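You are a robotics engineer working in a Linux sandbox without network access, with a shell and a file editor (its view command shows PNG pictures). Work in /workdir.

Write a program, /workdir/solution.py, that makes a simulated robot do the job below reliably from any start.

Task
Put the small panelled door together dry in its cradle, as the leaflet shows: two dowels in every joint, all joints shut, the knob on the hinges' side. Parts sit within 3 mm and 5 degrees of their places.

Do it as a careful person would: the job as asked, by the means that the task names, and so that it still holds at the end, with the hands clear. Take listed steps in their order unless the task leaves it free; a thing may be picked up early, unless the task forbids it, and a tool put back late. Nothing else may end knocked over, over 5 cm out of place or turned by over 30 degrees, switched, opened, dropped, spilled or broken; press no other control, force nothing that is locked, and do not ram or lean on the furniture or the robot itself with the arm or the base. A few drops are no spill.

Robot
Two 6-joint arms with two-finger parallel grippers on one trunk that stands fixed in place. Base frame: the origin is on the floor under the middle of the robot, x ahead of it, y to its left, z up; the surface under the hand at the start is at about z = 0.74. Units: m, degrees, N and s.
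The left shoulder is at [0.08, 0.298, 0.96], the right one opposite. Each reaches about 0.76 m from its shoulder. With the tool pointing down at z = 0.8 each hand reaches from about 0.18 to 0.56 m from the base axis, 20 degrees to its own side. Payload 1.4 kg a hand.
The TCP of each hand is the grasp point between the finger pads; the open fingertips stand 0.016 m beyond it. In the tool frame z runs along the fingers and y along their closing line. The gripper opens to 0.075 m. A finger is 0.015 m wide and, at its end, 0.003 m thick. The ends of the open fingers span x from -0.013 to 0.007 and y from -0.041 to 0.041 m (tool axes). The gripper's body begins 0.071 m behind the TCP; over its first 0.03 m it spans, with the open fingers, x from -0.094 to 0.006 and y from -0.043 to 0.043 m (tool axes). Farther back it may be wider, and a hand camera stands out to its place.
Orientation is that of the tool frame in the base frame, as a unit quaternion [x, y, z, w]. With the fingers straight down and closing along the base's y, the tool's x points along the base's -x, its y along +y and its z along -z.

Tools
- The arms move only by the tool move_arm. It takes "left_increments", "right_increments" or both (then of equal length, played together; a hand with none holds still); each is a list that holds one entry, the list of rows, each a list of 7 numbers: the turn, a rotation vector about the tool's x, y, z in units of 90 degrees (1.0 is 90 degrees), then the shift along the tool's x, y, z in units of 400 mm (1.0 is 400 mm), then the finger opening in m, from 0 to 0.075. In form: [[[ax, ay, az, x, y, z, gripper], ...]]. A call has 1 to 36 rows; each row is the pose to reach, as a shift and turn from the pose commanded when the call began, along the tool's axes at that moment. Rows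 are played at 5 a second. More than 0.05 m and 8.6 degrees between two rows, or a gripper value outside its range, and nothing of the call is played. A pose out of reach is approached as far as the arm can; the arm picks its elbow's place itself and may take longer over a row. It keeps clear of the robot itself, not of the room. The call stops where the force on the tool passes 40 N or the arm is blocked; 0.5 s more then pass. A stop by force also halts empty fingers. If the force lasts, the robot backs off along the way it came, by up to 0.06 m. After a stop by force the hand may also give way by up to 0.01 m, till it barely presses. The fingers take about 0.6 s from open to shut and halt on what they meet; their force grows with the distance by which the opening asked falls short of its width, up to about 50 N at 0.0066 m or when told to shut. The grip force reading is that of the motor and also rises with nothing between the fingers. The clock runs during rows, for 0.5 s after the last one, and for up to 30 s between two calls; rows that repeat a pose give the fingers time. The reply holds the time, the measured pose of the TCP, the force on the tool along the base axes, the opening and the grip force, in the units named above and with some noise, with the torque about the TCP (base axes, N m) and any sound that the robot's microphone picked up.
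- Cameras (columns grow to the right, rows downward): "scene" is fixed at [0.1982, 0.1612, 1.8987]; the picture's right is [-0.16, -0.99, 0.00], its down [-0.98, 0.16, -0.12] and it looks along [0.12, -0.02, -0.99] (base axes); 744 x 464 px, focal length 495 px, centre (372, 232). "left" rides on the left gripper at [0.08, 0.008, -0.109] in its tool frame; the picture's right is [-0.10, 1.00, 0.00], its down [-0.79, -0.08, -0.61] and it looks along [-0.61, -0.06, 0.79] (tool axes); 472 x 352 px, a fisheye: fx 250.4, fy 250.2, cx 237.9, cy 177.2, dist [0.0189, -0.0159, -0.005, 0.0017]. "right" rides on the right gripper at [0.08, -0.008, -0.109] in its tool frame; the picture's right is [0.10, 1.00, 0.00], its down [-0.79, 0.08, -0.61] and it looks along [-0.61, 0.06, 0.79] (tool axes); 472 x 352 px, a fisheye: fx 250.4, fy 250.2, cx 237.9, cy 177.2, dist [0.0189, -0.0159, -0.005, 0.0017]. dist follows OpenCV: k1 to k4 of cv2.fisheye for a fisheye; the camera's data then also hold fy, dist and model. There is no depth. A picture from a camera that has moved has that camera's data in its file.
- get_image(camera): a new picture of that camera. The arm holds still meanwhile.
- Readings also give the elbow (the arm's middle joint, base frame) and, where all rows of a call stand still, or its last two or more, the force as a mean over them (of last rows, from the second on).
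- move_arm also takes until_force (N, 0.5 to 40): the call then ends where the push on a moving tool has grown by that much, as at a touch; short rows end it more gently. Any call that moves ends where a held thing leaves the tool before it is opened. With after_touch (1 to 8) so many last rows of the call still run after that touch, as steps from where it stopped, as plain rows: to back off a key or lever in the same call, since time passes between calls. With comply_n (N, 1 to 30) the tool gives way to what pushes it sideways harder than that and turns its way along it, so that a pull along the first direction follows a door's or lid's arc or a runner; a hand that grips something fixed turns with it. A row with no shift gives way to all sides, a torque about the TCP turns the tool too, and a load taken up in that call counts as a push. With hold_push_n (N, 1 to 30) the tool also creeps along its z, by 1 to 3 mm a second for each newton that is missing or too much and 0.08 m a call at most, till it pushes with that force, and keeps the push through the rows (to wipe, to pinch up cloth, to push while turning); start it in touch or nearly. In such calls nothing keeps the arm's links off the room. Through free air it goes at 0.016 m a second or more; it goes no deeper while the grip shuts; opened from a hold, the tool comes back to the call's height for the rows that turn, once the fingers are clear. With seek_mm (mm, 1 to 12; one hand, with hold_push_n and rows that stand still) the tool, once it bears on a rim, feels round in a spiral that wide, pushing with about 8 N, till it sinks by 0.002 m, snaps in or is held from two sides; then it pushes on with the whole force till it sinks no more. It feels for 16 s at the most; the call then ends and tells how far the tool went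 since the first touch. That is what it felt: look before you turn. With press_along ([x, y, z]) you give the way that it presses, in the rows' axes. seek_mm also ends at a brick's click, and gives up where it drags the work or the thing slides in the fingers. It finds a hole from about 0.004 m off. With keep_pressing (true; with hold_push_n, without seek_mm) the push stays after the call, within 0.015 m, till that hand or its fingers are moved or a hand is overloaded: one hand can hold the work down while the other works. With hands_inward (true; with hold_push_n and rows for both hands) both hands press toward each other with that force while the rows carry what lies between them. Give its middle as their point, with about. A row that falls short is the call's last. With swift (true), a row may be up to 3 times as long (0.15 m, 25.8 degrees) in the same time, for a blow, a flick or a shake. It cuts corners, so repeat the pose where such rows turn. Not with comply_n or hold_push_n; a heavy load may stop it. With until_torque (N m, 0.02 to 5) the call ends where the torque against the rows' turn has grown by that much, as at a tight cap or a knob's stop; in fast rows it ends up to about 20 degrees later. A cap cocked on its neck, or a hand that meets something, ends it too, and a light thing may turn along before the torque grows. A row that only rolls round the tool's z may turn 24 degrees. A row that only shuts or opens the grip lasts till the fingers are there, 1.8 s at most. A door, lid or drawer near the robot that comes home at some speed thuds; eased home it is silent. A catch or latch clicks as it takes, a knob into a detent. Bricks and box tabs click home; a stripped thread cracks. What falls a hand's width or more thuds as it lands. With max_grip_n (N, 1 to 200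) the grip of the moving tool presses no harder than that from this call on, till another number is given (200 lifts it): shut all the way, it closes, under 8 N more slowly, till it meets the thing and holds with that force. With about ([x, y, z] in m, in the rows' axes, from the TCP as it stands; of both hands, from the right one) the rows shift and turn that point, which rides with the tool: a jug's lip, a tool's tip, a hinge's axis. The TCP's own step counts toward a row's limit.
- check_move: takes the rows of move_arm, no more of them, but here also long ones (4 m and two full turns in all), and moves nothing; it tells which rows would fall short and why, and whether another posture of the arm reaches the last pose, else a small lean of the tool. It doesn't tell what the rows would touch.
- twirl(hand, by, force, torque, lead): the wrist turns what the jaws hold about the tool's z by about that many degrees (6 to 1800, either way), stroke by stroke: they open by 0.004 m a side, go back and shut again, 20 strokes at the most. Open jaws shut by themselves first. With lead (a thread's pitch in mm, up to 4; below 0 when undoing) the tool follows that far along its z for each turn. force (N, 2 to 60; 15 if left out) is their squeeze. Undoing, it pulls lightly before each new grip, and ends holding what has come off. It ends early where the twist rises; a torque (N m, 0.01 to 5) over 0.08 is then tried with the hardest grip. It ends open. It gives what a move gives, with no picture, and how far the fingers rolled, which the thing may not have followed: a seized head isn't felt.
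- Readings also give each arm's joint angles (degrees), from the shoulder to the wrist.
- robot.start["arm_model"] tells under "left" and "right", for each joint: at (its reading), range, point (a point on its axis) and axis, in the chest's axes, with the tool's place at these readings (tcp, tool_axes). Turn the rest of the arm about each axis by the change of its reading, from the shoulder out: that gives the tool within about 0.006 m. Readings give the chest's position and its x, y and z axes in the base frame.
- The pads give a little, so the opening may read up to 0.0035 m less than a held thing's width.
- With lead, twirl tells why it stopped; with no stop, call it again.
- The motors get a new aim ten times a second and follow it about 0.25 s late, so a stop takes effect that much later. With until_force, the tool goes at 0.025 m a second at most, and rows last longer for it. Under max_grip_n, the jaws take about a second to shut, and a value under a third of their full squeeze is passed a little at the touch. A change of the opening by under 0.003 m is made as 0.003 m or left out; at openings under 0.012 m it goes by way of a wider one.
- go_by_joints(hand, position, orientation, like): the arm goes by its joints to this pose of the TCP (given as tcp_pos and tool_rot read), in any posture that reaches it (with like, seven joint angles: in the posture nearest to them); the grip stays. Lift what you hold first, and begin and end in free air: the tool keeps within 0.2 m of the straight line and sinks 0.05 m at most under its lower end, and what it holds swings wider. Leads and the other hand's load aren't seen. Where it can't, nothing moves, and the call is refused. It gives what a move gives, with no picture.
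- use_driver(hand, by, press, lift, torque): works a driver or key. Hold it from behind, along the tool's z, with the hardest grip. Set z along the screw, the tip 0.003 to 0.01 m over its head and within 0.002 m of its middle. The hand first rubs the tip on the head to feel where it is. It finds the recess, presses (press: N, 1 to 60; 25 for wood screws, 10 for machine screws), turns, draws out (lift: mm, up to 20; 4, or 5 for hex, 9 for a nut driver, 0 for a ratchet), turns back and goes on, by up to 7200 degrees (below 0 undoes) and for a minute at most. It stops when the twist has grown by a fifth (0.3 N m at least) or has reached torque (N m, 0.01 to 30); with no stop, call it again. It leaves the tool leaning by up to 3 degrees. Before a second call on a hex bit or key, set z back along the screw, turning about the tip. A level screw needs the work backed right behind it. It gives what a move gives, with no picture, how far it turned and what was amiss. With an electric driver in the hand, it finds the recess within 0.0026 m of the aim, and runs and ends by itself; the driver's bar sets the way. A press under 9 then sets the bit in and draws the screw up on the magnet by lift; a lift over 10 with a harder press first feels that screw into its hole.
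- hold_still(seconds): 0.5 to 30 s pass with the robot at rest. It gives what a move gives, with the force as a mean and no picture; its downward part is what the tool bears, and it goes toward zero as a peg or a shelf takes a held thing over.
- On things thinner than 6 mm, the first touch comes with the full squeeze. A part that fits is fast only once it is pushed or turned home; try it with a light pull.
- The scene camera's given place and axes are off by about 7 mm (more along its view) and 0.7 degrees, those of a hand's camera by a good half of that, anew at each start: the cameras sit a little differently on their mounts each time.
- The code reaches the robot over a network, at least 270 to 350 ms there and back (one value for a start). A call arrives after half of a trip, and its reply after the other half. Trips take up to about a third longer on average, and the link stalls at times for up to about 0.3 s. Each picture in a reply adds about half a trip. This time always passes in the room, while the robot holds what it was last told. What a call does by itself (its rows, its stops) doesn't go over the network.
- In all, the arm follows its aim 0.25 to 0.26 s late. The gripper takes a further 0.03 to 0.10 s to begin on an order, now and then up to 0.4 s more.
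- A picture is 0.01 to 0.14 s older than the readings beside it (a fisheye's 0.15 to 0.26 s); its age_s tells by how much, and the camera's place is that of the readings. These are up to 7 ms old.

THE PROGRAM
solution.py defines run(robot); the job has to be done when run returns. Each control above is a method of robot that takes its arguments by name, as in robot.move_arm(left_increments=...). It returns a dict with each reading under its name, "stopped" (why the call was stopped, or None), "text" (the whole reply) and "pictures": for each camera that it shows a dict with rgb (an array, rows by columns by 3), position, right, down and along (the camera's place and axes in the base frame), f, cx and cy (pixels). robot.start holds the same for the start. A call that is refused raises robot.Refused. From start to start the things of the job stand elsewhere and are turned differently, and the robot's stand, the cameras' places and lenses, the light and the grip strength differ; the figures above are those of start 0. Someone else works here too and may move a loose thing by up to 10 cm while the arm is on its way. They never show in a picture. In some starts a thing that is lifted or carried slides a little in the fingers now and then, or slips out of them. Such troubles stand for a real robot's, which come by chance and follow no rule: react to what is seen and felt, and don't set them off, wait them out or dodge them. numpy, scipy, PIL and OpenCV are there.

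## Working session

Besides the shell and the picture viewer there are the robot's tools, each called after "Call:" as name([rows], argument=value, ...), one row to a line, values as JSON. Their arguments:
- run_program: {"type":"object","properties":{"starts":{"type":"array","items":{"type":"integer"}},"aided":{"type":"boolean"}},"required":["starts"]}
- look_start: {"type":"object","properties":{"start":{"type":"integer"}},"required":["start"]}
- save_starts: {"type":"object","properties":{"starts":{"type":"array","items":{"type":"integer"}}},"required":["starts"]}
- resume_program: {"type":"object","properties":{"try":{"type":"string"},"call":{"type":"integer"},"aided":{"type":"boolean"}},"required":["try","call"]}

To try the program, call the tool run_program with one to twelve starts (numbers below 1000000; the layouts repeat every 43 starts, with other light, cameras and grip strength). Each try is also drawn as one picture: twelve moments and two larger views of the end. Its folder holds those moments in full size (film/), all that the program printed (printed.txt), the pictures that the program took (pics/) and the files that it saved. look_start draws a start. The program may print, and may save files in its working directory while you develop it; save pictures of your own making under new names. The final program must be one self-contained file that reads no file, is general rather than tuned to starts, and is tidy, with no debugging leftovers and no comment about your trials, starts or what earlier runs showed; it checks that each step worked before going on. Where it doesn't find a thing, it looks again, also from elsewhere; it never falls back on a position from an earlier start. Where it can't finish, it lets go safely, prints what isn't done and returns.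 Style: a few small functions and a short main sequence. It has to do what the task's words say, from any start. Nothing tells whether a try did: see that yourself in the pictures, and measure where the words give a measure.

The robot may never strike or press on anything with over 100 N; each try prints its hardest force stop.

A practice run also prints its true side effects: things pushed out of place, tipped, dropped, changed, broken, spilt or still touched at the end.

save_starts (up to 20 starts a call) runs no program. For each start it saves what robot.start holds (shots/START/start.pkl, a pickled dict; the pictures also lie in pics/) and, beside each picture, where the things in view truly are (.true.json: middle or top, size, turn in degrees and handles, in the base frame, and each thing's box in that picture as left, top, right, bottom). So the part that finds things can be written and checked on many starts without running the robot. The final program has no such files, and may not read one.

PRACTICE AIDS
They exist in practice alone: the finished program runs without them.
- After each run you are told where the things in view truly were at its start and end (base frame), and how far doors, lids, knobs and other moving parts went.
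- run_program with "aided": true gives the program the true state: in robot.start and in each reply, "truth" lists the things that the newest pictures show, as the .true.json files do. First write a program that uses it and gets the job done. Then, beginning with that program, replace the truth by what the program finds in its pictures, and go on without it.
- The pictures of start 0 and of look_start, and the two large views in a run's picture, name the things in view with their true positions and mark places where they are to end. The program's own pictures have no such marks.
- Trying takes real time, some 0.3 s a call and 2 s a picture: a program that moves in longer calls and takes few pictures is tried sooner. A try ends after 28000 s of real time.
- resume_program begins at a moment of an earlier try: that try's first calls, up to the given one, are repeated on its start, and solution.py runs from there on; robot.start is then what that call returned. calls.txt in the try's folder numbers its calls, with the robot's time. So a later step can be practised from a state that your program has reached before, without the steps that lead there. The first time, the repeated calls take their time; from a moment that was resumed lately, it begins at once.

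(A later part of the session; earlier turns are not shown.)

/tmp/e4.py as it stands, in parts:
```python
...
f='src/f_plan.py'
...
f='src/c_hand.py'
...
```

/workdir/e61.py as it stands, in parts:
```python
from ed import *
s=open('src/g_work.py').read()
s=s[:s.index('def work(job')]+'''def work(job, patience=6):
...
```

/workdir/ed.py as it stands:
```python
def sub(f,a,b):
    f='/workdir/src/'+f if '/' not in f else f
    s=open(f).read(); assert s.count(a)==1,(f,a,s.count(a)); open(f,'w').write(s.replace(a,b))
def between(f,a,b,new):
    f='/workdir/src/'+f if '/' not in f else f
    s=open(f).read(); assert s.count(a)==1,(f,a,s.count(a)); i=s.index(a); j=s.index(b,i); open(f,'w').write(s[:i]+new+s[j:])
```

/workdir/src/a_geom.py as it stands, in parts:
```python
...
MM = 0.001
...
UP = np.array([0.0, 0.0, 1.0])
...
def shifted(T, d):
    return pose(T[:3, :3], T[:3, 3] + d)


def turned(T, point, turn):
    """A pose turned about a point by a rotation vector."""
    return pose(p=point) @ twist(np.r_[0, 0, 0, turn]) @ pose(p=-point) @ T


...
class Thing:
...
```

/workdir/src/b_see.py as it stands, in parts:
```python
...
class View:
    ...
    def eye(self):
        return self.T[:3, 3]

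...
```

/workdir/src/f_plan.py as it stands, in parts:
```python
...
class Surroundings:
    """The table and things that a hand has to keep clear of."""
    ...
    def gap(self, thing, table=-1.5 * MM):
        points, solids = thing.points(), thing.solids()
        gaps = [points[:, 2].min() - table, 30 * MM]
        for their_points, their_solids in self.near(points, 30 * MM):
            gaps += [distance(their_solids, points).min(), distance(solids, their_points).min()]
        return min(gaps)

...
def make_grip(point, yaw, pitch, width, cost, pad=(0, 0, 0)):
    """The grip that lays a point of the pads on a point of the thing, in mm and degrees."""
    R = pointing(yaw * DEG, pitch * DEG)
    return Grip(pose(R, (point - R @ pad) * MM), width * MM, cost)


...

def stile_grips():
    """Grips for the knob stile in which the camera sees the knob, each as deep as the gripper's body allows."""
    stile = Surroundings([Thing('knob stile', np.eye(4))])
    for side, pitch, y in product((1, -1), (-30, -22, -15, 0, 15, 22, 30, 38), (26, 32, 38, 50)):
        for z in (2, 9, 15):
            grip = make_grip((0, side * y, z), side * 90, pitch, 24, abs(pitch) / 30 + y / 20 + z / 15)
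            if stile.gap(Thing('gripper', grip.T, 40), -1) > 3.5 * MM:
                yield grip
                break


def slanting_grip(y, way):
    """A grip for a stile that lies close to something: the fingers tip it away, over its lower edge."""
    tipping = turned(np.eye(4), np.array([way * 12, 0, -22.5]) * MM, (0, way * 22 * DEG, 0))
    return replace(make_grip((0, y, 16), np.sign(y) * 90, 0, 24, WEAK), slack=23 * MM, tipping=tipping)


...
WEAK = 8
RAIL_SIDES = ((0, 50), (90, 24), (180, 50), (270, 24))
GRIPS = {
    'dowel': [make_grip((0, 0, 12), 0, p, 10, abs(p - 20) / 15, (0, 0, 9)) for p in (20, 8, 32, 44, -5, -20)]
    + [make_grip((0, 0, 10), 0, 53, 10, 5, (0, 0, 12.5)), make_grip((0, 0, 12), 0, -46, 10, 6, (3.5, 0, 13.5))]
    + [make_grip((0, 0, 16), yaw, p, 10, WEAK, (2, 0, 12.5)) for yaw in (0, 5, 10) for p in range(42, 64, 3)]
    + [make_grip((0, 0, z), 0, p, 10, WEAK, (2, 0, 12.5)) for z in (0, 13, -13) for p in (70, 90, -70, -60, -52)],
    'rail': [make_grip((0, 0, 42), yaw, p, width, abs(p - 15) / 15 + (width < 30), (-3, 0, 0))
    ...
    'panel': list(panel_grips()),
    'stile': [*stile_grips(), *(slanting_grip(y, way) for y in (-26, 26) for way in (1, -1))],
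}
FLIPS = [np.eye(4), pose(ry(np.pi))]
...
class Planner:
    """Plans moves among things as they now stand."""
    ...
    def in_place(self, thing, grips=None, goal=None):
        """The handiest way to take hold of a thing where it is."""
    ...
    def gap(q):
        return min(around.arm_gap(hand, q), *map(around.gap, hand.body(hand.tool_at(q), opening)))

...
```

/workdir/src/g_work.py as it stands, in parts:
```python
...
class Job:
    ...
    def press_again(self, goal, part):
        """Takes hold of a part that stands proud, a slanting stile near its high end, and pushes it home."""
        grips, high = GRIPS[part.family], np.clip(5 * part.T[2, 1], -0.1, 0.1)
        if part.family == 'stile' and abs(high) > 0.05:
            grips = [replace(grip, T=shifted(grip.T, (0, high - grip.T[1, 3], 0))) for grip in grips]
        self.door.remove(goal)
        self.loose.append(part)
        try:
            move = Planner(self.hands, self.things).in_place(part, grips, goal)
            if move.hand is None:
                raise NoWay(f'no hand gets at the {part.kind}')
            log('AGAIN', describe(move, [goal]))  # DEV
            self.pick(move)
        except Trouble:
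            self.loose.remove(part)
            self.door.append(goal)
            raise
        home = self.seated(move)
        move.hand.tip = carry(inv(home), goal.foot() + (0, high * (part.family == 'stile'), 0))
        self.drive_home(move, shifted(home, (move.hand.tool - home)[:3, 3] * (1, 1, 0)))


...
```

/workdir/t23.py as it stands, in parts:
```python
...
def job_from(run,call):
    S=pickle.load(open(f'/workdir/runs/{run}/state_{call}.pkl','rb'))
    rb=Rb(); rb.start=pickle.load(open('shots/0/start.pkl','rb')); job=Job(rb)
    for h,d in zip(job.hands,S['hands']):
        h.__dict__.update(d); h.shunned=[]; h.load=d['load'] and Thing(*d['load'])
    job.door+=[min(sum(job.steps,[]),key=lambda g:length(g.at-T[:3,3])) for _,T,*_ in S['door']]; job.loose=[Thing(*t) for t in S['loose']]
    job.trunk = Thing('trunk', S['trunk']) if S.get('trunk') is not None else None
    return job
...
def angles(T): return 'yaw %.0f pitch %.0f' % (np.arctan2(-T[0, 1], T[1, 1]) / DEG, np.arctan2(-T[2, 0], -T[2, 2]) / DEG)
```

```bash
cd /workdir && python - <<'E'
from ed import *
between('src/f_plan.py','def stile_grips():','def slanting_grip(','''def stile_grips(stances):
    """Grips for the knob stile by y, yaw and pitch, each as deep as the gripper's body allows."""
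    stile = Surroundings([Thing('knob stile', np.eye(4))])
    for y, yaw, pitch in stances:
        grips = (make_grip((0, y, z), yaw, pitch, 24, abs(pitch) / 30 + abs(y) / 20 + z / 15) for z in (2, 9, 15))
        yield from islice((grip for grip in grips if stile.gap(Thing('gripper', grip.T, 40), -1) > 3.5 * MM), 1)


''')
sub('src/f_plan.py','''    'stile': [*stile_grips(), *(slanting_grip(y, way) for y in (-26, 26) for way in (1, -1))],
''','''    'stile': [*stile_grips((side * y, side * 90, p) for side, p, y in KNOB_IN_SIGHT),
              *(slanting_grip(y, way) for y in (-26, 26) for way in (1, -1))],
''')
sub('src/f_plan.py','''RAIL_SIDES = ((0, 50), (90, 24), (180, 50), (270, 24))
''','''RAIL_SIDES = ((0, 50), (90, 24), (180, 50), (270, 24))
KNOB_IN_SIGHT = list(product((1, -1), (-30, -22, -15, 0, 15, 22, 30, 38), (26, 32, 38, 50)))
''')
sub('src/g_work.py','''            grips = [replace(grip, T=shifted(grip.T, (0, high - grip.T[1, 3], 0))) for grip in grips]
''','''            grips = list(stile_grips(product([high / MM], (90, -90), range(-60, 61, 10))))
''')
E
cat > t75.py <<'E'
from t23 import *
for run in ['046_start167','046_start181','046_start161','046_start165','045_start132','046_start171','046_start145']:
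    c=max(int(f.split('_')[-1][:-4]) for f in glob.glob(f'runs/{run}/state_*.pkl'))
    job=job_from(run,c); goal=job.steps[-1][0]; job.door=[t for t in job.door if t is not goal]; job.loose=[t for t in job.loose if t.kind!='knob stile']
    o=[]
    for high in (-100,-60,0,60,100):
        part=Thing('knob stile',turned(shifted(goal.T,(3+abs(high)*.06)*MM*UP),goal.at,(high/5000*(1.5 if abs(high)==100 else 1)*2,0,0)))
        grips=list(stile_grips(product([high],(90,-90),range(-60,61,10)))) if high else GRIPS['stile']
        m=Planner(job.hands,job.things+[part]).in_place(part,grips,goal)
        o.append((high,m.hand and (m.hand.side[0],angles(m.start),round(m.cost-m.grip.cost,1))))
    print(run,o)
E
OMP_NUM_THREADS=1 python t75.py | sed 's/np.float64//g'
```

```text
046_start167 [(-100, ('r', 'yaw 90 pitch 57', (4.4))), (-60, ('r', 'yaw 90 pitch 59', (7.1))), (0, ('l', 'yaw 90 pitch -30', (5.4))), (60, ('l', 'yaw -90 pitch 59', (7.1))), (100, None)]
046_start181 [(-100, ('r', 'yaw 90 pitch 57', (2.1))), (-60, ('l', 'yaw -90 pitch 41', (5.1))), (0, ('l', 'yaw 90 pitch -22', (3.2))), (60, ('l', 'yaw 90 pitch -19', (7.4))), (100, None)]
046_start161 [(-100, ('r', 'yaw -90 pitch -47', (3.0))), (-60, ('r', 'yaw 90 pitch 49', (2.7))), (0, ('r', 'yaw -90 pitch -30', (2.6))), (60, ('l', 'yaw -90 pitch 59', (5.4))), (100, ('l', 'yaw 90 pitch -47', (3.6)))]
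046_start165 [(-100, ('r', 'yaw 90 pitch 57', (1.8))), (-60, ('r', 'yaw 90 pitch 59', (1.8))), (0, ('l', 'yaw 90 pitch -22', (4.1))), (60, ('l', 'yaw 90 pitch -29', (4.9))), (100, None)]
045_start132 [(-100, ('r', 'yaw 90 pitch 57', (2.1))), (-60, ('r', 'yaw 90 pitch 59', (2.0))), (0, ('l', 'yaw 90 pitch 0', (5.3))), (60, ('l', 'yaw -90 pitch 59', (3.6))), (100, ('l', 'yaw 90 pitch -57', (4.9)))]
046_start171 [(-100, ('r', 'yaw 90 pitch -3', (1.5))), (-60, ('r', 'yaw 90 pitch -1', (1.5))), (0, ('l', 'yaw -90 pitch 15', (1.4))), (60, ('l', 'yaw -90 pitch -1', (1.2))), (100, ('l', 'yaw -90 pitch -3', (1.4)))]
046_start145 [(-100, ('l', 'yaw -90 pitch 33', (1.7))), (-60, ('l', 'yaw -90 pitch 21', (1.7))), (0, ('l', 'yaw 90 pitch -0', (2.6))), (60, ('l', 'yaw -90 pitch 9', (2.0))), (100, ('l', 'yaw 90 pitch -7', (2.4)))]
```

```bash
cd /workdir && ls && wc -l src/*.py && cat build.sh
```

```text
L
__pycache__
an1.py
ba1.py
ba2.py
ba3.py
benches.pkl
build.sh
cr.py
crop.py
dims.py
dry1.txt
dry2.txt
e1.py
e2.py
e3.py
e4.py
e60.py
e61.py
e62.py
ed.py
exp
findcr.py
kin0.py
kn.py
lastmove.py
layouts.txt
lib.py
lib0.py
mont.py
old
ortho.py
pf.py
pics
plot.py
pv.py
r57.npy
runs
shots
snaps.py
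solution.py
src
start0
t1.py
t10.py
t11.py
t12.py
t13.py
t14.py
t15.py
t16.py
t17.py
t17b.py
t18.py
t19.py
t2.py
t20.py
t21.py
t22.py
t23.py
t24.py
t25.py
t26.py
t27.py
t28.py
t29.py
t3.py
t30.py
t31.py
t32.py
t33.py
t34.py
t35.py
t36.py
t37.py
t38.py
t39.py
t4.py
t40.py
t41.py
t42.py
t43.py
t44.out
t44.py
t45.py
t46.py
t47.py
t48.py
t49.py
t5.py
t50.py
t51.py
t52.py
t53.py
t54.py
t55.py
t56.py
t57.py
t58.py
t59.py
t6.py
t60.py
t61.py
t62.py
t63.py
t64.py
t65.py
t66.py
t67.py
t68.py
t69.py
t7.py
t70.py
t71.py
t72.py
t73.py
t74.py
t75.py
t8.py
t9.py
t_cal.py
t_cov.py
t_cov2.py
t_fit.py
t_look.py
t_ov.py
t_z.py
tab.py
v
   381 src/a_geom.py
   196 src/b_see.py
   310 src/c_hand.py
    30 src/d_survey.py
   275 src/e_find.py
   327 src/f_plan.py
   474 src/g_work.py
  1993 total
#!/bin/sh
cd /workdir; cat src/[a-w]_*.py exp/dev.py exp/$1.py > solution.py; python -m py_compile solution.py
```

```bash
cd /workdir && cat src/g_work.py
```

```text
# ---------------------------------------------------------------- the work

SWAYS = {'dowel': (0, 0, 5), 'rail': (2.5, 0, 0), 'stile': (2, 0, 0)}
# Where else a part is tried when it does not go in: mm along the camera's sight and across it.
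DOUBTS = [(0, 0), (0, 0), (-1.5, 0), (-1, 1.2), (-1, -1.2), (1.5, 0), (-3, 0), (1, 1.2), (1, -1.2), (3, 0)]
# The same for a panel that has stuck at its first corner, or at its second: x and y in mm, and a turn in degrees.
PANEL_DOUBTS = [[(0, 0, 0), (-1.3, 0, 0), (1.3, 0, 0), (0, -1.5, 0)], [(0, 1, 0), (0, 0.5, 1), (0, 0.5, -1), (0, 0, 0)]]


def sways(move):
    """The turns by which a part is rocked while it is pushed in."""
    return np.outer((0.6, 1, 0.6, -0.6, -1, -0.6) * 2, SWAYS[move.goal.family]) * DEG


class Job:
    """The two hands, the door as far as it is built, and the things that are still loose."""

    def __init__(self, robot):
        self.hands, self.busy = [Hand(robot, side) for side in ('left', 'right')], None
        self.door, self.loose, self.trunk, self.surveys, self.stale = list(CRADLE), [], None, 0, False
        self.steps = [LOWER_DOWELS, RAILS, PANELS, UPPER_DOWELS, [in_door('knob stile', 0, 177.5)]]

    @property
    def things(self):
        left = self.hands[0]
        return [*self.door, *self.loose, self.trunk or Thing('trunk', left.base @ inv(left.foot))]

    def missing(self):
        """For each step that is not done, the places that are still empty."""
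        steps = [[goal for goal in step if all(length(goal.at - t.at) > 8 * MM for t in self.door)] for step in self.steps]
        return [step for step in steps if step]

    # ------------------------------------------------------------ moving and looking

    def ceiling(self):
        """The height at which the hands pass over the loose things."""
        return 25 * MM + max(t.points()[:, 2].max() for t in [CRADLE[1], *self.loose] if t.kind != 'leaflet')

    def go(self, hand, T, height=None, opening=None):
        """Brings a hand to a pose over the tops of things, once the other is out of the way."""
        if self.busy not in (None, hand):
            self.park()
        self.busy = hand
        if hand.adrift:
            hand.regain_aim()
        opening = hand.opening if opening is None else opening
        up, across, down = route(hand, T, Surroundings(self.things), height or self.ceiling(), opening)
        hand.travel(up, 0.025)
        hand.opening = opening
        hand.travel(across)
        hand.travel(down, 0.025)

    def park(self):
        if self.busy:
            self.go(self.busy, self.busy.tool_at(self.busy.parked()), HEADROOM)
            self.busy = None

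    def watch_from(self, hand, T, opening):
        """Brings a hand to rest at a pose, or as far above it as things demand."""
        around = Surroundings(self.things)
        while min(around.gap(hand.gripper(hand.tool_at(q := hand.near(T)), opening)), around.arm_gap(hand, q)) < 20 * MM:
            T = shifted(T, 15 * MM * UP)
        self.go(hand, T, HEADROOM, opening)
        hand.play_rows([hand.aim])

    def scene(self, view, hand):
        """All things, with what the hand holds."""
        return self.things + hand.body(view.gripper.T)[1:] * bool(hand.load)

    def picture(self, hand):
        """A picture from where a hand is; it is noted if two in a row show that a loose thing has gone."""
        for _ in range(2):
            view = hand.picture()
            if self.stale or not any(view.misses(thing, self.scene(view, hand)) for thing in self.loose):
                return view
            log('  GONE', REC.count, [(t.kind, t.at / MM) for t in self.loose if view.misses(t, self.scene(view, hand))]); snap('gone', view, self.loose)  # DEV
            hand.play_rows([hand.aim])
        self.stale = True
        return view

    def door_picture(self, hand):
        """A picture that is placed by the door's edges, and what leads from true poses to those the arm reckons."""
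        for needed in (0.55, 0.55, 0.35):
            view = self.picture(hand)
            reckoned = view.T
            fit = locate(view, self.door, self.scene(view, hand), spread(3, 3, 3, 0.5, 0.5, 0.5),
                         [(8, 6, 4, 3, 2, 1.5), (3, 3, 2, 1.5)])
            log('  locate', offset(reckoned @ inv(hand.camera), view.gripper.T) / UNIT, round(fit.support, 2), fit.samples)  # DEV
            if fit.support > needed or fit.samples < 15:
                return view, reckoned @ inv(view.T)
            snap('lost', view, self.door)  # DEV
            hand.play_rows([hand.aim])
        raise Trouble('the door does not show as it should')

    def survey(self):
        """Each hand looks round the bench and so learns where it stands; then the loose things are noted."""
        views, random = [], np.random.default_rng(self.surveys)
        self.park()
        for hand in self.hands:
            hand.go_by_joints(hand.parked())
        for hand in self.hands:
            if views and not self.surveys:
                hand.stands_beside(self.hands[0])
            own = []
            for k, (target, angles) in enumerate(LOOKOUTS[hand.side]):
                elsewhere = random.uniform(-1, 1, 5) * (40, 40, 15, 5, 5) * bool(self.surveys)
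                with suppress(NoWay):
                    T = lookout(hand, target + elsewhere[:2], angles + elsewhere[2:])
                    self.watch_from(hand, T, 0.075 if k in (0, 3, 7) else 0.02)
                    own.append(hand.picture())
                    hand.learn(own[-1], self.door)
            hand.review(own, self.door)
            log(hand.side, len(own), len(hand.sightings), hand.base[:3, 3] / MM, hand.model[6:12] / DEG)  # DEV
            views += own
        for view in views: snap('survey', view, [])  # DEV
        self.loose = take_stock(views, self.door, self.loose)
        self.trunk = self.trunk or find_trunk(views, self.hands, self.door + self.loose)
        self.surveys, self.stale = self.surveys + 1, False
        compare(self)  # DEV

    # ------------------------------------------------------------ taking things

    def sight_thing(self, move):
        """Looks at a thing from just above it; returns the tool pose, as the arm reckons it, at which to grip."""
        hand, thing, others = move.hand, move.thing, [t for t in self.things if t is not move.thing]
        around, leaning = Surroundings(others), 5 if 0.12 < abs(thing.T[2, 2]) < 0.992 else 0.3
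        opening = max(move.grip.width + move.grip.slack + np.array([22, 16, 10]) * MM, key=lambda opening: (
            min(5 * MM, *(around.gripper_gap(hand, shifted(move.start, z * UP), opening, -1) for z in (0, 0.035))), opening))
        rise = thing.points()[:, 2].max() + 18 * MM - hand.lowest(move.start)
        self.go(hand, shifted(move.start, rise * UP), opening=opening)
        for needed in (0.6, 0.55 if thing.family in ('rail', 'stile') else 0.25):
            view = self.picture(hand)
            fit = align([thing], [view], others, spread(4, 4, 0.7, leaning, leaning, 4), pose(p=thing.at), (9, 6, 4, 3, 2, 1.5))
            snap('hover', view, [Thing(thing.kind, fit.move @ thing.T)]); log('  hover', offset(thing.T, fit.move @ thing.T) / UNIT, round(fit.support, 2), fit.samples)  # DEV
            if not self.stale and (fit.support > needed or fit.samples < 15):
                correction = shifted(fit.move, farther_than_it_looks(thing, view))
                thing.T = correction @ thing.T
                self.check_grooves(thing, view)
                return correction @ move.start
            hand.play_rows([hand.aim])
        raise Trouble(f'things round the {thing.kind} are not where they were')

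    def check_grooves(self, thing, view):
        """Makes sure from close by that a rail is the one it was taken for, and is turned as it seemed."""
        if any(thing.shades):
            kind, T = thing.kind, thing.T
            note_grooves(thing, [view], self.things)
            name_rails([t for t in self.loose if t.family == 'rail'], self.door)
            log('  shades', thing.kind, thing.shades * 100)  # DEV
            if thing.kind != kind or thing.T is not T:
                raise Trouble('the grooves of a rail are not where they seemed')

    def pick(self, move):
        hand, thing, start = move.hand, move.thing, self.sight_thing(move)
        opening = hand.opening
        hand.lower(start)
        hand.set_opening(0)
        log('  shut', round(hand.gap / MM, 1), offset(start, hand.tool) / UNIT)  # DEV
        if not -3.5 * MM < hand.gap - move.grip.width < 2 * MM:
            hand.set_opening(opening)
            raise Trouble(f'the fingers missed the {thing.kind}')
        self.loose.remove(thing)
        view = hand.picture()
        hand.load = Thing(thing.kind, inv(start) @ thing.T @ move.grip.tipping)
        hand.load.T[:3, 3] = (inv(hand.tool) @ start @ hand.load.T)[:3, 3] * (1, 0, 1) + hand.load.at * (0, 1, 0)
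        self.check_load(hand, view, spread(1, 0.5, 0.5, 0.5, 0.5, 0.5))

    def check_load(self, hand, view, sigma, carried=False):
        """Notes how the thing sits in the fingers. Once carried, it is taken to have slid if that fits the view better."""
        held, pivot = hand.body(view.gripper.T)[1], levelled(view.gripper.T)
        fit = align([held], [view], self.things, sigma, pivot, (3, 2, 1.5))
        log('  load', untwist(inv(pivot) @ fit.move @ pivot) / UNIT, round(fit.support, 2), fit.samples)  # DEV
        if carried:
            slide = search(view, view.open_edges(held, self.things), pivot, np.diag(spread(0.7, 0, 6, 0, 2.5, 0))[::2])
            slid = align([held], [view], self.things, spread(0.5, 0.5, 5, 0.4, 1.5, 0.4), pivot, move=slide)
            if slid.support > max(fit.support + 0.02, 0.45): log('  SLID', untwist(inv(pivot) @ slid.move @ pivot) / UNIT, round(slid.support, 2))  # DEV
            fit = slid if slid.support > max(fit.support + 0.02, 0.45) else fit
        hand.load.T = inv(view.gripper.T) @ fit.move @ held.T
        snap('load', view, hand.body(view.gripper.T)[1:])  # DEV
        return fit.support

    def inspect(self, hand, T):
        """Stops beside a pose where bare table shows behind the load's tip, and looks whether the load has slid."""
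        around, T = Surroundings(self.things), shifted(T, max(0, self.ceiling() - hand.lowest(T)) * UP)

        def clutter(T):
            tip, eye = carry(T, hand.tip), carry(T, hand.camera[:3, 3])
            behind = tip + (tip - eye) * tip[2] / (eye - tip)[2]
            return (min(map(around.gap, hand.body(T))) < 12 * MM or hand.within_reach(T, tip, 20)[0] is None,
                    sum(around.hides(behind + np.array([x, y, 1]) * MM, tip) for x in (-12, 12) for y in (-25, 0, 25)))

        self.go(hand, min((shifted(T, (x * MM, y * MM, 0)) for x in (-70, -95, -120, 0) for y in (0, -40, 40)), key=clutter))
        view = self.picture(hand)
        if self.check_load(hand, view, spread(0.5, 0.5, 0.8, 0.4, 1, 0.4), carried=True) < 0.25:
            raise Trouble(f'the {hand.load.kind} does not sit in the fingers as it should')

    # ------------------------------------------------------------ putting things in

    def seated(self, move):
        """The tool pose next to the planned one at which its load lies on the goal."""
        poses = move.goal.T @ SYMMETRIES[move.goal.kind] @ inv(move.hand.load.T)
        return poses[np.argmax((poses[:, :3, :3] * move.end[:3, :3]).sum((1, 2)))]

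    def sight_goal(self, move, mouth):
        """The tool pose, as the arm reckons it, at which its load would be home, by what shows round a point."""
        hand = move.hand
        view, reckoning = self.door_picture(hand)
        self.check_load(hand, view, spread(0.3, 0.3, 0.3, 0.2, 0.2, 0.2))
        sigma = spread(1.5, 1.5, 0.1, 0.1, 0.1, 0.3)
        seat = align(self.door[1:], [view], self.scene(view, hand), sigma, pose(p=mouth), radius=0.05)
        snap('goal', view, self.door + self.scene(view, hand)[-1:])  # DEV
        log('  seat', (carry(seat.move, mouth) - mouth) / MM, round(seat.support, 2), seat.samples)  # DEV
        return reckoning @ seat.move @ self.seated(move)

    def bring_over(self, move, tip, entry):
        """Brings a point of the load over where it goes in. The entry leads from the load's home to that place."""
        for visit in (self.inspect, self.go):
            home = self.seated(move)
            move.hand.tip = carry(inv(home), tip)
            visit(move.hand, shifted(entry @ home, 25 * MM * UP))

    def line_up(self, move, tip, entry):
        """Comes down until that point is about to go in; returns the tool pose for the load's home."""
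        hand = move.hand
        for heights in ((19, 14, 10, 7), (5, 3.5, 2)):
            home = self.sight_goal(move, carry(entry, tip))
            hand.tip = carry(inv(self.seated(move)), tip)
            hand.steer(entry @ home, [height for height in heights if height < hand.above(entry @ home) / MM + 2])
        return home

    def start_in(self, move):
        """Sets the load on where it goes in, until a light push sinks it; returns the tool pose for its home.

        It may still drop in as the push ends, so it is lifted too little to pull the door apart.
        """
        hand, way, across = move.hand, WAY_IN[move.goal.family], move.end[:3, 1]
        for attempt, doubt in enumerate(DOUBTS):
            doubt = MM * np.array(doubt) @ [np.cross(across, UP), across]
            if attempt % 5 == 0 or hand.adrift:
                self.bring_over(move, move.goal.foot(), pose(p=way * UP))
            home = shifted(self.line_up(move, move.goal.foot(), pose(p=way * UP + doubt)), doubt)
            hand.steer(shifted(home, way * UP), (0.5, -1.5, -4))
            if self.sinks(move, home):
                return home
            if move.goal.kind == 'dowel':
                with suppress(Trouble):
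                    self.note_touch(move, home)
            if hand.press(home, 0) < way and self.sinks(move, home):
                return home
            hand.relax()
            hand.travel([hand.near(shifted(home, (way + 16 * MM) * UP))], 8 * MM)
        raise Trouble(f'the {move.goal.kind} does not go in')

    @staticmethod
    def sinks(move, home):
        """Does the load go in under a moderate push?"""
        hand, way = move.hand, WAY_IN[move.goal.family]
        touch = hand.press(home, 7)
        if touch < way - 6 * MM:
            return True
        if move.goal.kind == 'dowel':
            forces = [force for force, limit in ((13, 2.5), (16, -4)) if touch < way + limit * MM]
            return any(hand.press(home, force, sways(move)) < max(touch - 2.5 * MM, way - 6 * MM) for force in forces)
        return any(hand.press(home, force, sways(move)) < way - 3 * MM for force in (13, 16, 19))

    def note_touch(self, move, home):
        """A dowel stands beside its hole. That tells how far from the camera it is held, which pictures show poorly."""
        hand = move.hand
        hand.press(home, 3)
        view = self.door_picture(hand)[0]
        tip = carry(view.gripper.T, hand.tip)
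        sight = (tip - view.eye) / length(tip - view.eye)
        slide = np.clip((move.goal.at[2] - tip[2]) * sight[2] / (sight[2] ** 2 + 0.05), -4 * MM, 4 * MM)
        log('  touch', (tip - move.goal.at) / MM, round(sight[2], 2), round(slide / MM, 1))  # DEV
        hand.load.T = shifted(hand.load.T, slide * sight @ view.gripper.T[:3, :3])

    def push_home(self, move, home):
        """Pushes ever harder, rocking the load, until it sinks no more."""
        hand, left, firm = move.hand, move.hand.above(home), 13 if move.goal.kind == 'dowel' else 10
        for force in (firm + 3, firm + 6, firm + 9, 25, 25, 25):
            was, left = left, hand.press(home, force, sways(move))
            if left < (force - firm) / 2 * MM and was - left < MM:
                break
        hand.press(home, 0)

    @staticmethod
    def panel_pose(move, depth, doubt=(0, 0, 0)):
        """Leads from a panel's home to where the lower corner that the camera sees is so many mm in; gives that corner.

        The panel goes in rolled and leaning, this corner first, and is righted farther down.
        """
        side, askew = np.sign(move.end[1, 0]), np.interp(depth, (11, 26), (1, 0))
        corner = move.goal.foot() + (0, side * 43 * MM, 0)
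        x, y, yaw = askew * np.add(doubt, (-0.7, np.interp(depth, (2.5, 4.5), (-2.2, 0.4)), 0))
        tilted = turned(np.eye(4), corner, np.array([-6 * side * askew, -3 * askew, side * yaw]) * DEG)
        return shifted(tilted, np.array([x, side * y, -depth]) * MM + WAY_IN['panel'] * UP), corner

    def feed_panel(self, move, home, depths, doubt=(0, 0, 0)):
        """Feeds a panel down its grooves through depths in mm, as far as the grip allows. Did it keep up?

        Where the arm has to lean the panel, it draws the door's top along by the play that the cradle leaves.
        """
        hand = move.hand
        for depth in sorted({min(depth, 121 - move.grip.short / MM) for depth in depths}):
            stage = self.panel_pose(move, depth, doubt)[0] @ home
            lean = min(hand.within_reach(stage, carry(stage, hand.tip))[1], np.interp(depth, (7, 13), (0, 3.5)))
            stage = shifted(stage, (-lean * DEG * (RAIL_TOP - depth) * MM, 0, 0))
            hand.steer(stage, [0])
            log('  feed', depth, (carry(hand.tool, hand.tip) - carry(stage, hand.tip)) / MM, offset(stage, hand.tool)[3:] / DEG, lean)  # DEV
            if hand.above(stage) > (5 + max(depth - 8, 0) / 5) * MM:
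                return False
        return True

    def start_panel(self, move):
        """Brings a panel well into its grooves; returns the tool pose for its home."""
        doubt, doubts = (0, 0, 0), [cycle(row) for row in PANEL_DOUBTS]
        for _ in range(6):
            entry, corner = self.panel_pose(move, 0, doubt)
            self.bring_over(move, corner, entry)
            home = self.line_up(move, corner, entry)
            if self.feed_panel(move, home, (0, 2, 3.5, 4.5, 5.5, 6.5, 8, 10, 12, 14, 19, 26, 35, 45, 57, 70, 85, 102), doubt):
                return home
            depths = np.arange(WAY_IN['panel'] - move.hand.above(home), -25 * MM, -8 * MM) / MM
            move.hand.glide([self.panel_pose(move, depth, doubt)[0] @ home for depth in depths], 4 * MM)
            doubt = next(doubts[int(depths[0] > 3)])
        raise Trouble('the panel does not go in')

    def let_go(self, move):
        """Opens the fingers as far as there is room."""
        hand, around = move.hand, Surroundings(self.things)
        hand.load, hand.tip = None, np.zeros(3)
        openings = np.maximum(move.grip.width + np.array([18, 12, 6]) * MM, 13 * MM)
        hand.set_opening(max(openings, key=lambda o: (min(around.gap(hand.gripper(opening=o), -1), 3 * MM), o)))

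    def drive_home(self, move, home):
        """Brings a part that has gone in all the way home and lets it go."""
        try:
            self.feed_panel(move, home, (109, 115, 121)) if move.goal.kind == 'panel' else self.push_home(move, home)
        finally:
            move.hand.relax()
            self.let_go(move)
            self.door.append(move.goal)

    def set_down(self, move):
        """Lowers the load on to the table or back into its holder. Where it lands early it is tried a little aside."""
        hand, home, way = move.hand, self.seated(move), WAY_OUT[move.goal.family]
        hand.tip = carry(inv(home), move.goal.foot())
        self.go(hand, shifted(home, (way + 20 * MM) * UP))
        for doubt in (0, 1.5, -1.5, 0):
            T = shifted(home, doubt * MM * move.goal.T[:3, 0] - 2 * MM * UP)
            hand.steer(T, way / MM + np.array([14, 8, 2, -2]))
            with suppress(Trouble):
                hand.lower(T)
                break
        rest = Thing(move.goal.kind, shifted(move.goal.T, (carry(hand.tool, hand.tip) - move.goal.foot()) * (1, 1, 0)))
        log('  set down', doubt, offset(home, hand.tool) / UNIT)  # DEV
        self.let_go(move)
        self.loose.append(rest)

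    def put_back(self, move):
        """Empties a hand: where the load was or at a free place, and failing that on what is under it."""
        hand = move.hand
        for _ in range(3):
            with suppress(*SETBACKS):
                hand.relax()
                if hand.load:
                    self.set_down(Planner(self.hands, self.things).aside(move))
        if hand.load:
            with suppress(Trouble):
                hand.lower(shifted(hand.tool, -hand.lowest(hand.tool) * UP))
            self.let_go(move)

    def carry_out(self, move):
        """Makes a move. What does not get there is put back, and the pose at which it failed is shunned."""
        log(describe(move, sum(self.steps, [])))  # DEV
        try:
            self.pick(move)
            if not any(move.goal in step for step in self.steps):
                self.inspect(move.hand, shifted(move.end, 30 * MM * UP))
                return self.set_down(move)
            self.drive_home(move, self.start_panel(move) if move.goal.kind == 'panel' else self.start_in(move))
        except SETBACKS:
            log('  trouble in a move:', sys.exc_info()[1])  # DEV
            if not self.stale:
                move.hand.shunned.append(move.end if move.hand.load else move.start)
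            self.put_back(move)
            raise

    # ------------------------------------------------------------ the steps

    def build(self, goals):
        """Fills the empty places of one step."""
        for _ in range(2 * len(goals) + 8):
            if self.stale:
                self.survey()
            self.carry_out(next_move(self.hands, self.things, self.loose, goals))
            checkpoint(self)  # DEV
            if not (goals := [goal for goal in goals if goal not in self.door]):
                return
        raise Trouble(f'no {goals[0].family} gets to its place')

    def check_door(self):
        """Looks at the door from the side. Parts that stand proud are pushed home, those that are gone struck off."""
        if self.door == CRADLE:
            return
        for _ in range(4):
            hand, views = min(self.hands, key=lambda hand: abs(hand.base[1, 3])), []
            top = max(part.points()[:, 2].max() for part in self.door)
            for y in (-70 * MM, 70 * MM):
                self.watch_from(hand, pose(pointing(0, 15 * DEG), (-45 * MM, y, top + 45 * MM)), 0.075)
                views.append(self.door_picture(hand)[0])
            seen = {part: seen_in_door(part, views, self.things) for part in self.door[2 if self.missing() else -1:]}
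            for view in views: snap('door', view, self.door)  # DEV
            if not all(seen.values()):
                self.door = [part for part in self.door if seen.get(part, True)]
                raise Trouble('a part has come out of the door')
            proud = [part for part in seen
                     if (seen[part].points() - part.points())[:, 2].max() > (4 if part.kind == 'panel' else 2) * MM]
            if not proud:
                return
            for part in proud:
                self.press_again(part, seen[part])
        raise Trouble(f'the {proud[0].kind} does not go home')

    def press_again(self, goal, part):
        """Takes hold of a part that stands proud, a slanting stile near its high end, and pushes it home."""
        grips, high = GRIPS[part.family], np.clip(5 * part.T[2, 1], -0.1, 0.1)
        if part.family == 'stile' and abs(high) > 0.05:
            grips = list(stile_grips(product([high / MM], (90, -90), range(-60, 61, 10))))
        self.door.remove(goal)
        self.loose.append(part)
        try:
            move = Planner(self.hands, self.things).in_place(part, grips, goal)
            if move.hand is None:
                raise NoWay(f'no hand gets at the {part.kind}')
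            log('AGAIN', describe(move, [goal]))  # DEV
            self.pick(move)
        except Trouble:
            self.loose.remove(part)
            self.door.append(goal)
            raise
        home = self.seated(move)
        move.hand.tip = carry(inv(home), goal.foot() + (0, high * (part.family == 'stile'), 0))
        self.drive_home(move, shifted(home, (move.hand.tool - home)[:3, 3] * (1, 1, 0)))


def work(job, patience=6):
    """Goes through the leaflet's steps; after a trouble it looks round anew, so many times a part. Did it finish?"""
    troubles = []
    while troubles.count(len(job.door)) < patience:
        try:
            job.survey()
            checkpoint(job)  # DEV
            job.check_door()
            while job.missing():
                job.build(job.missing()[0])
                job.check_door()
            return True
        except SETBACKS as trouble:
            log('TROUBLE', trouble, '@', REC.count, '' if isinstance(trouble, Trouble) else traceback.format_exc())  # DEV
            print(f'Trouble: {trouble}.')
            troubles.append(len(job.door))
    return False


def run(robot):
    job = Job(robot)
    finished = work(job)
    with suppress(*SETBACKS):
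        job.park()
    left_out = ', '.join(goal.kind for step in job.missing() for goal in step)
    print('The door is together.' if finished else f'Not done: {left_out or "shutting the last joints"}.')
```

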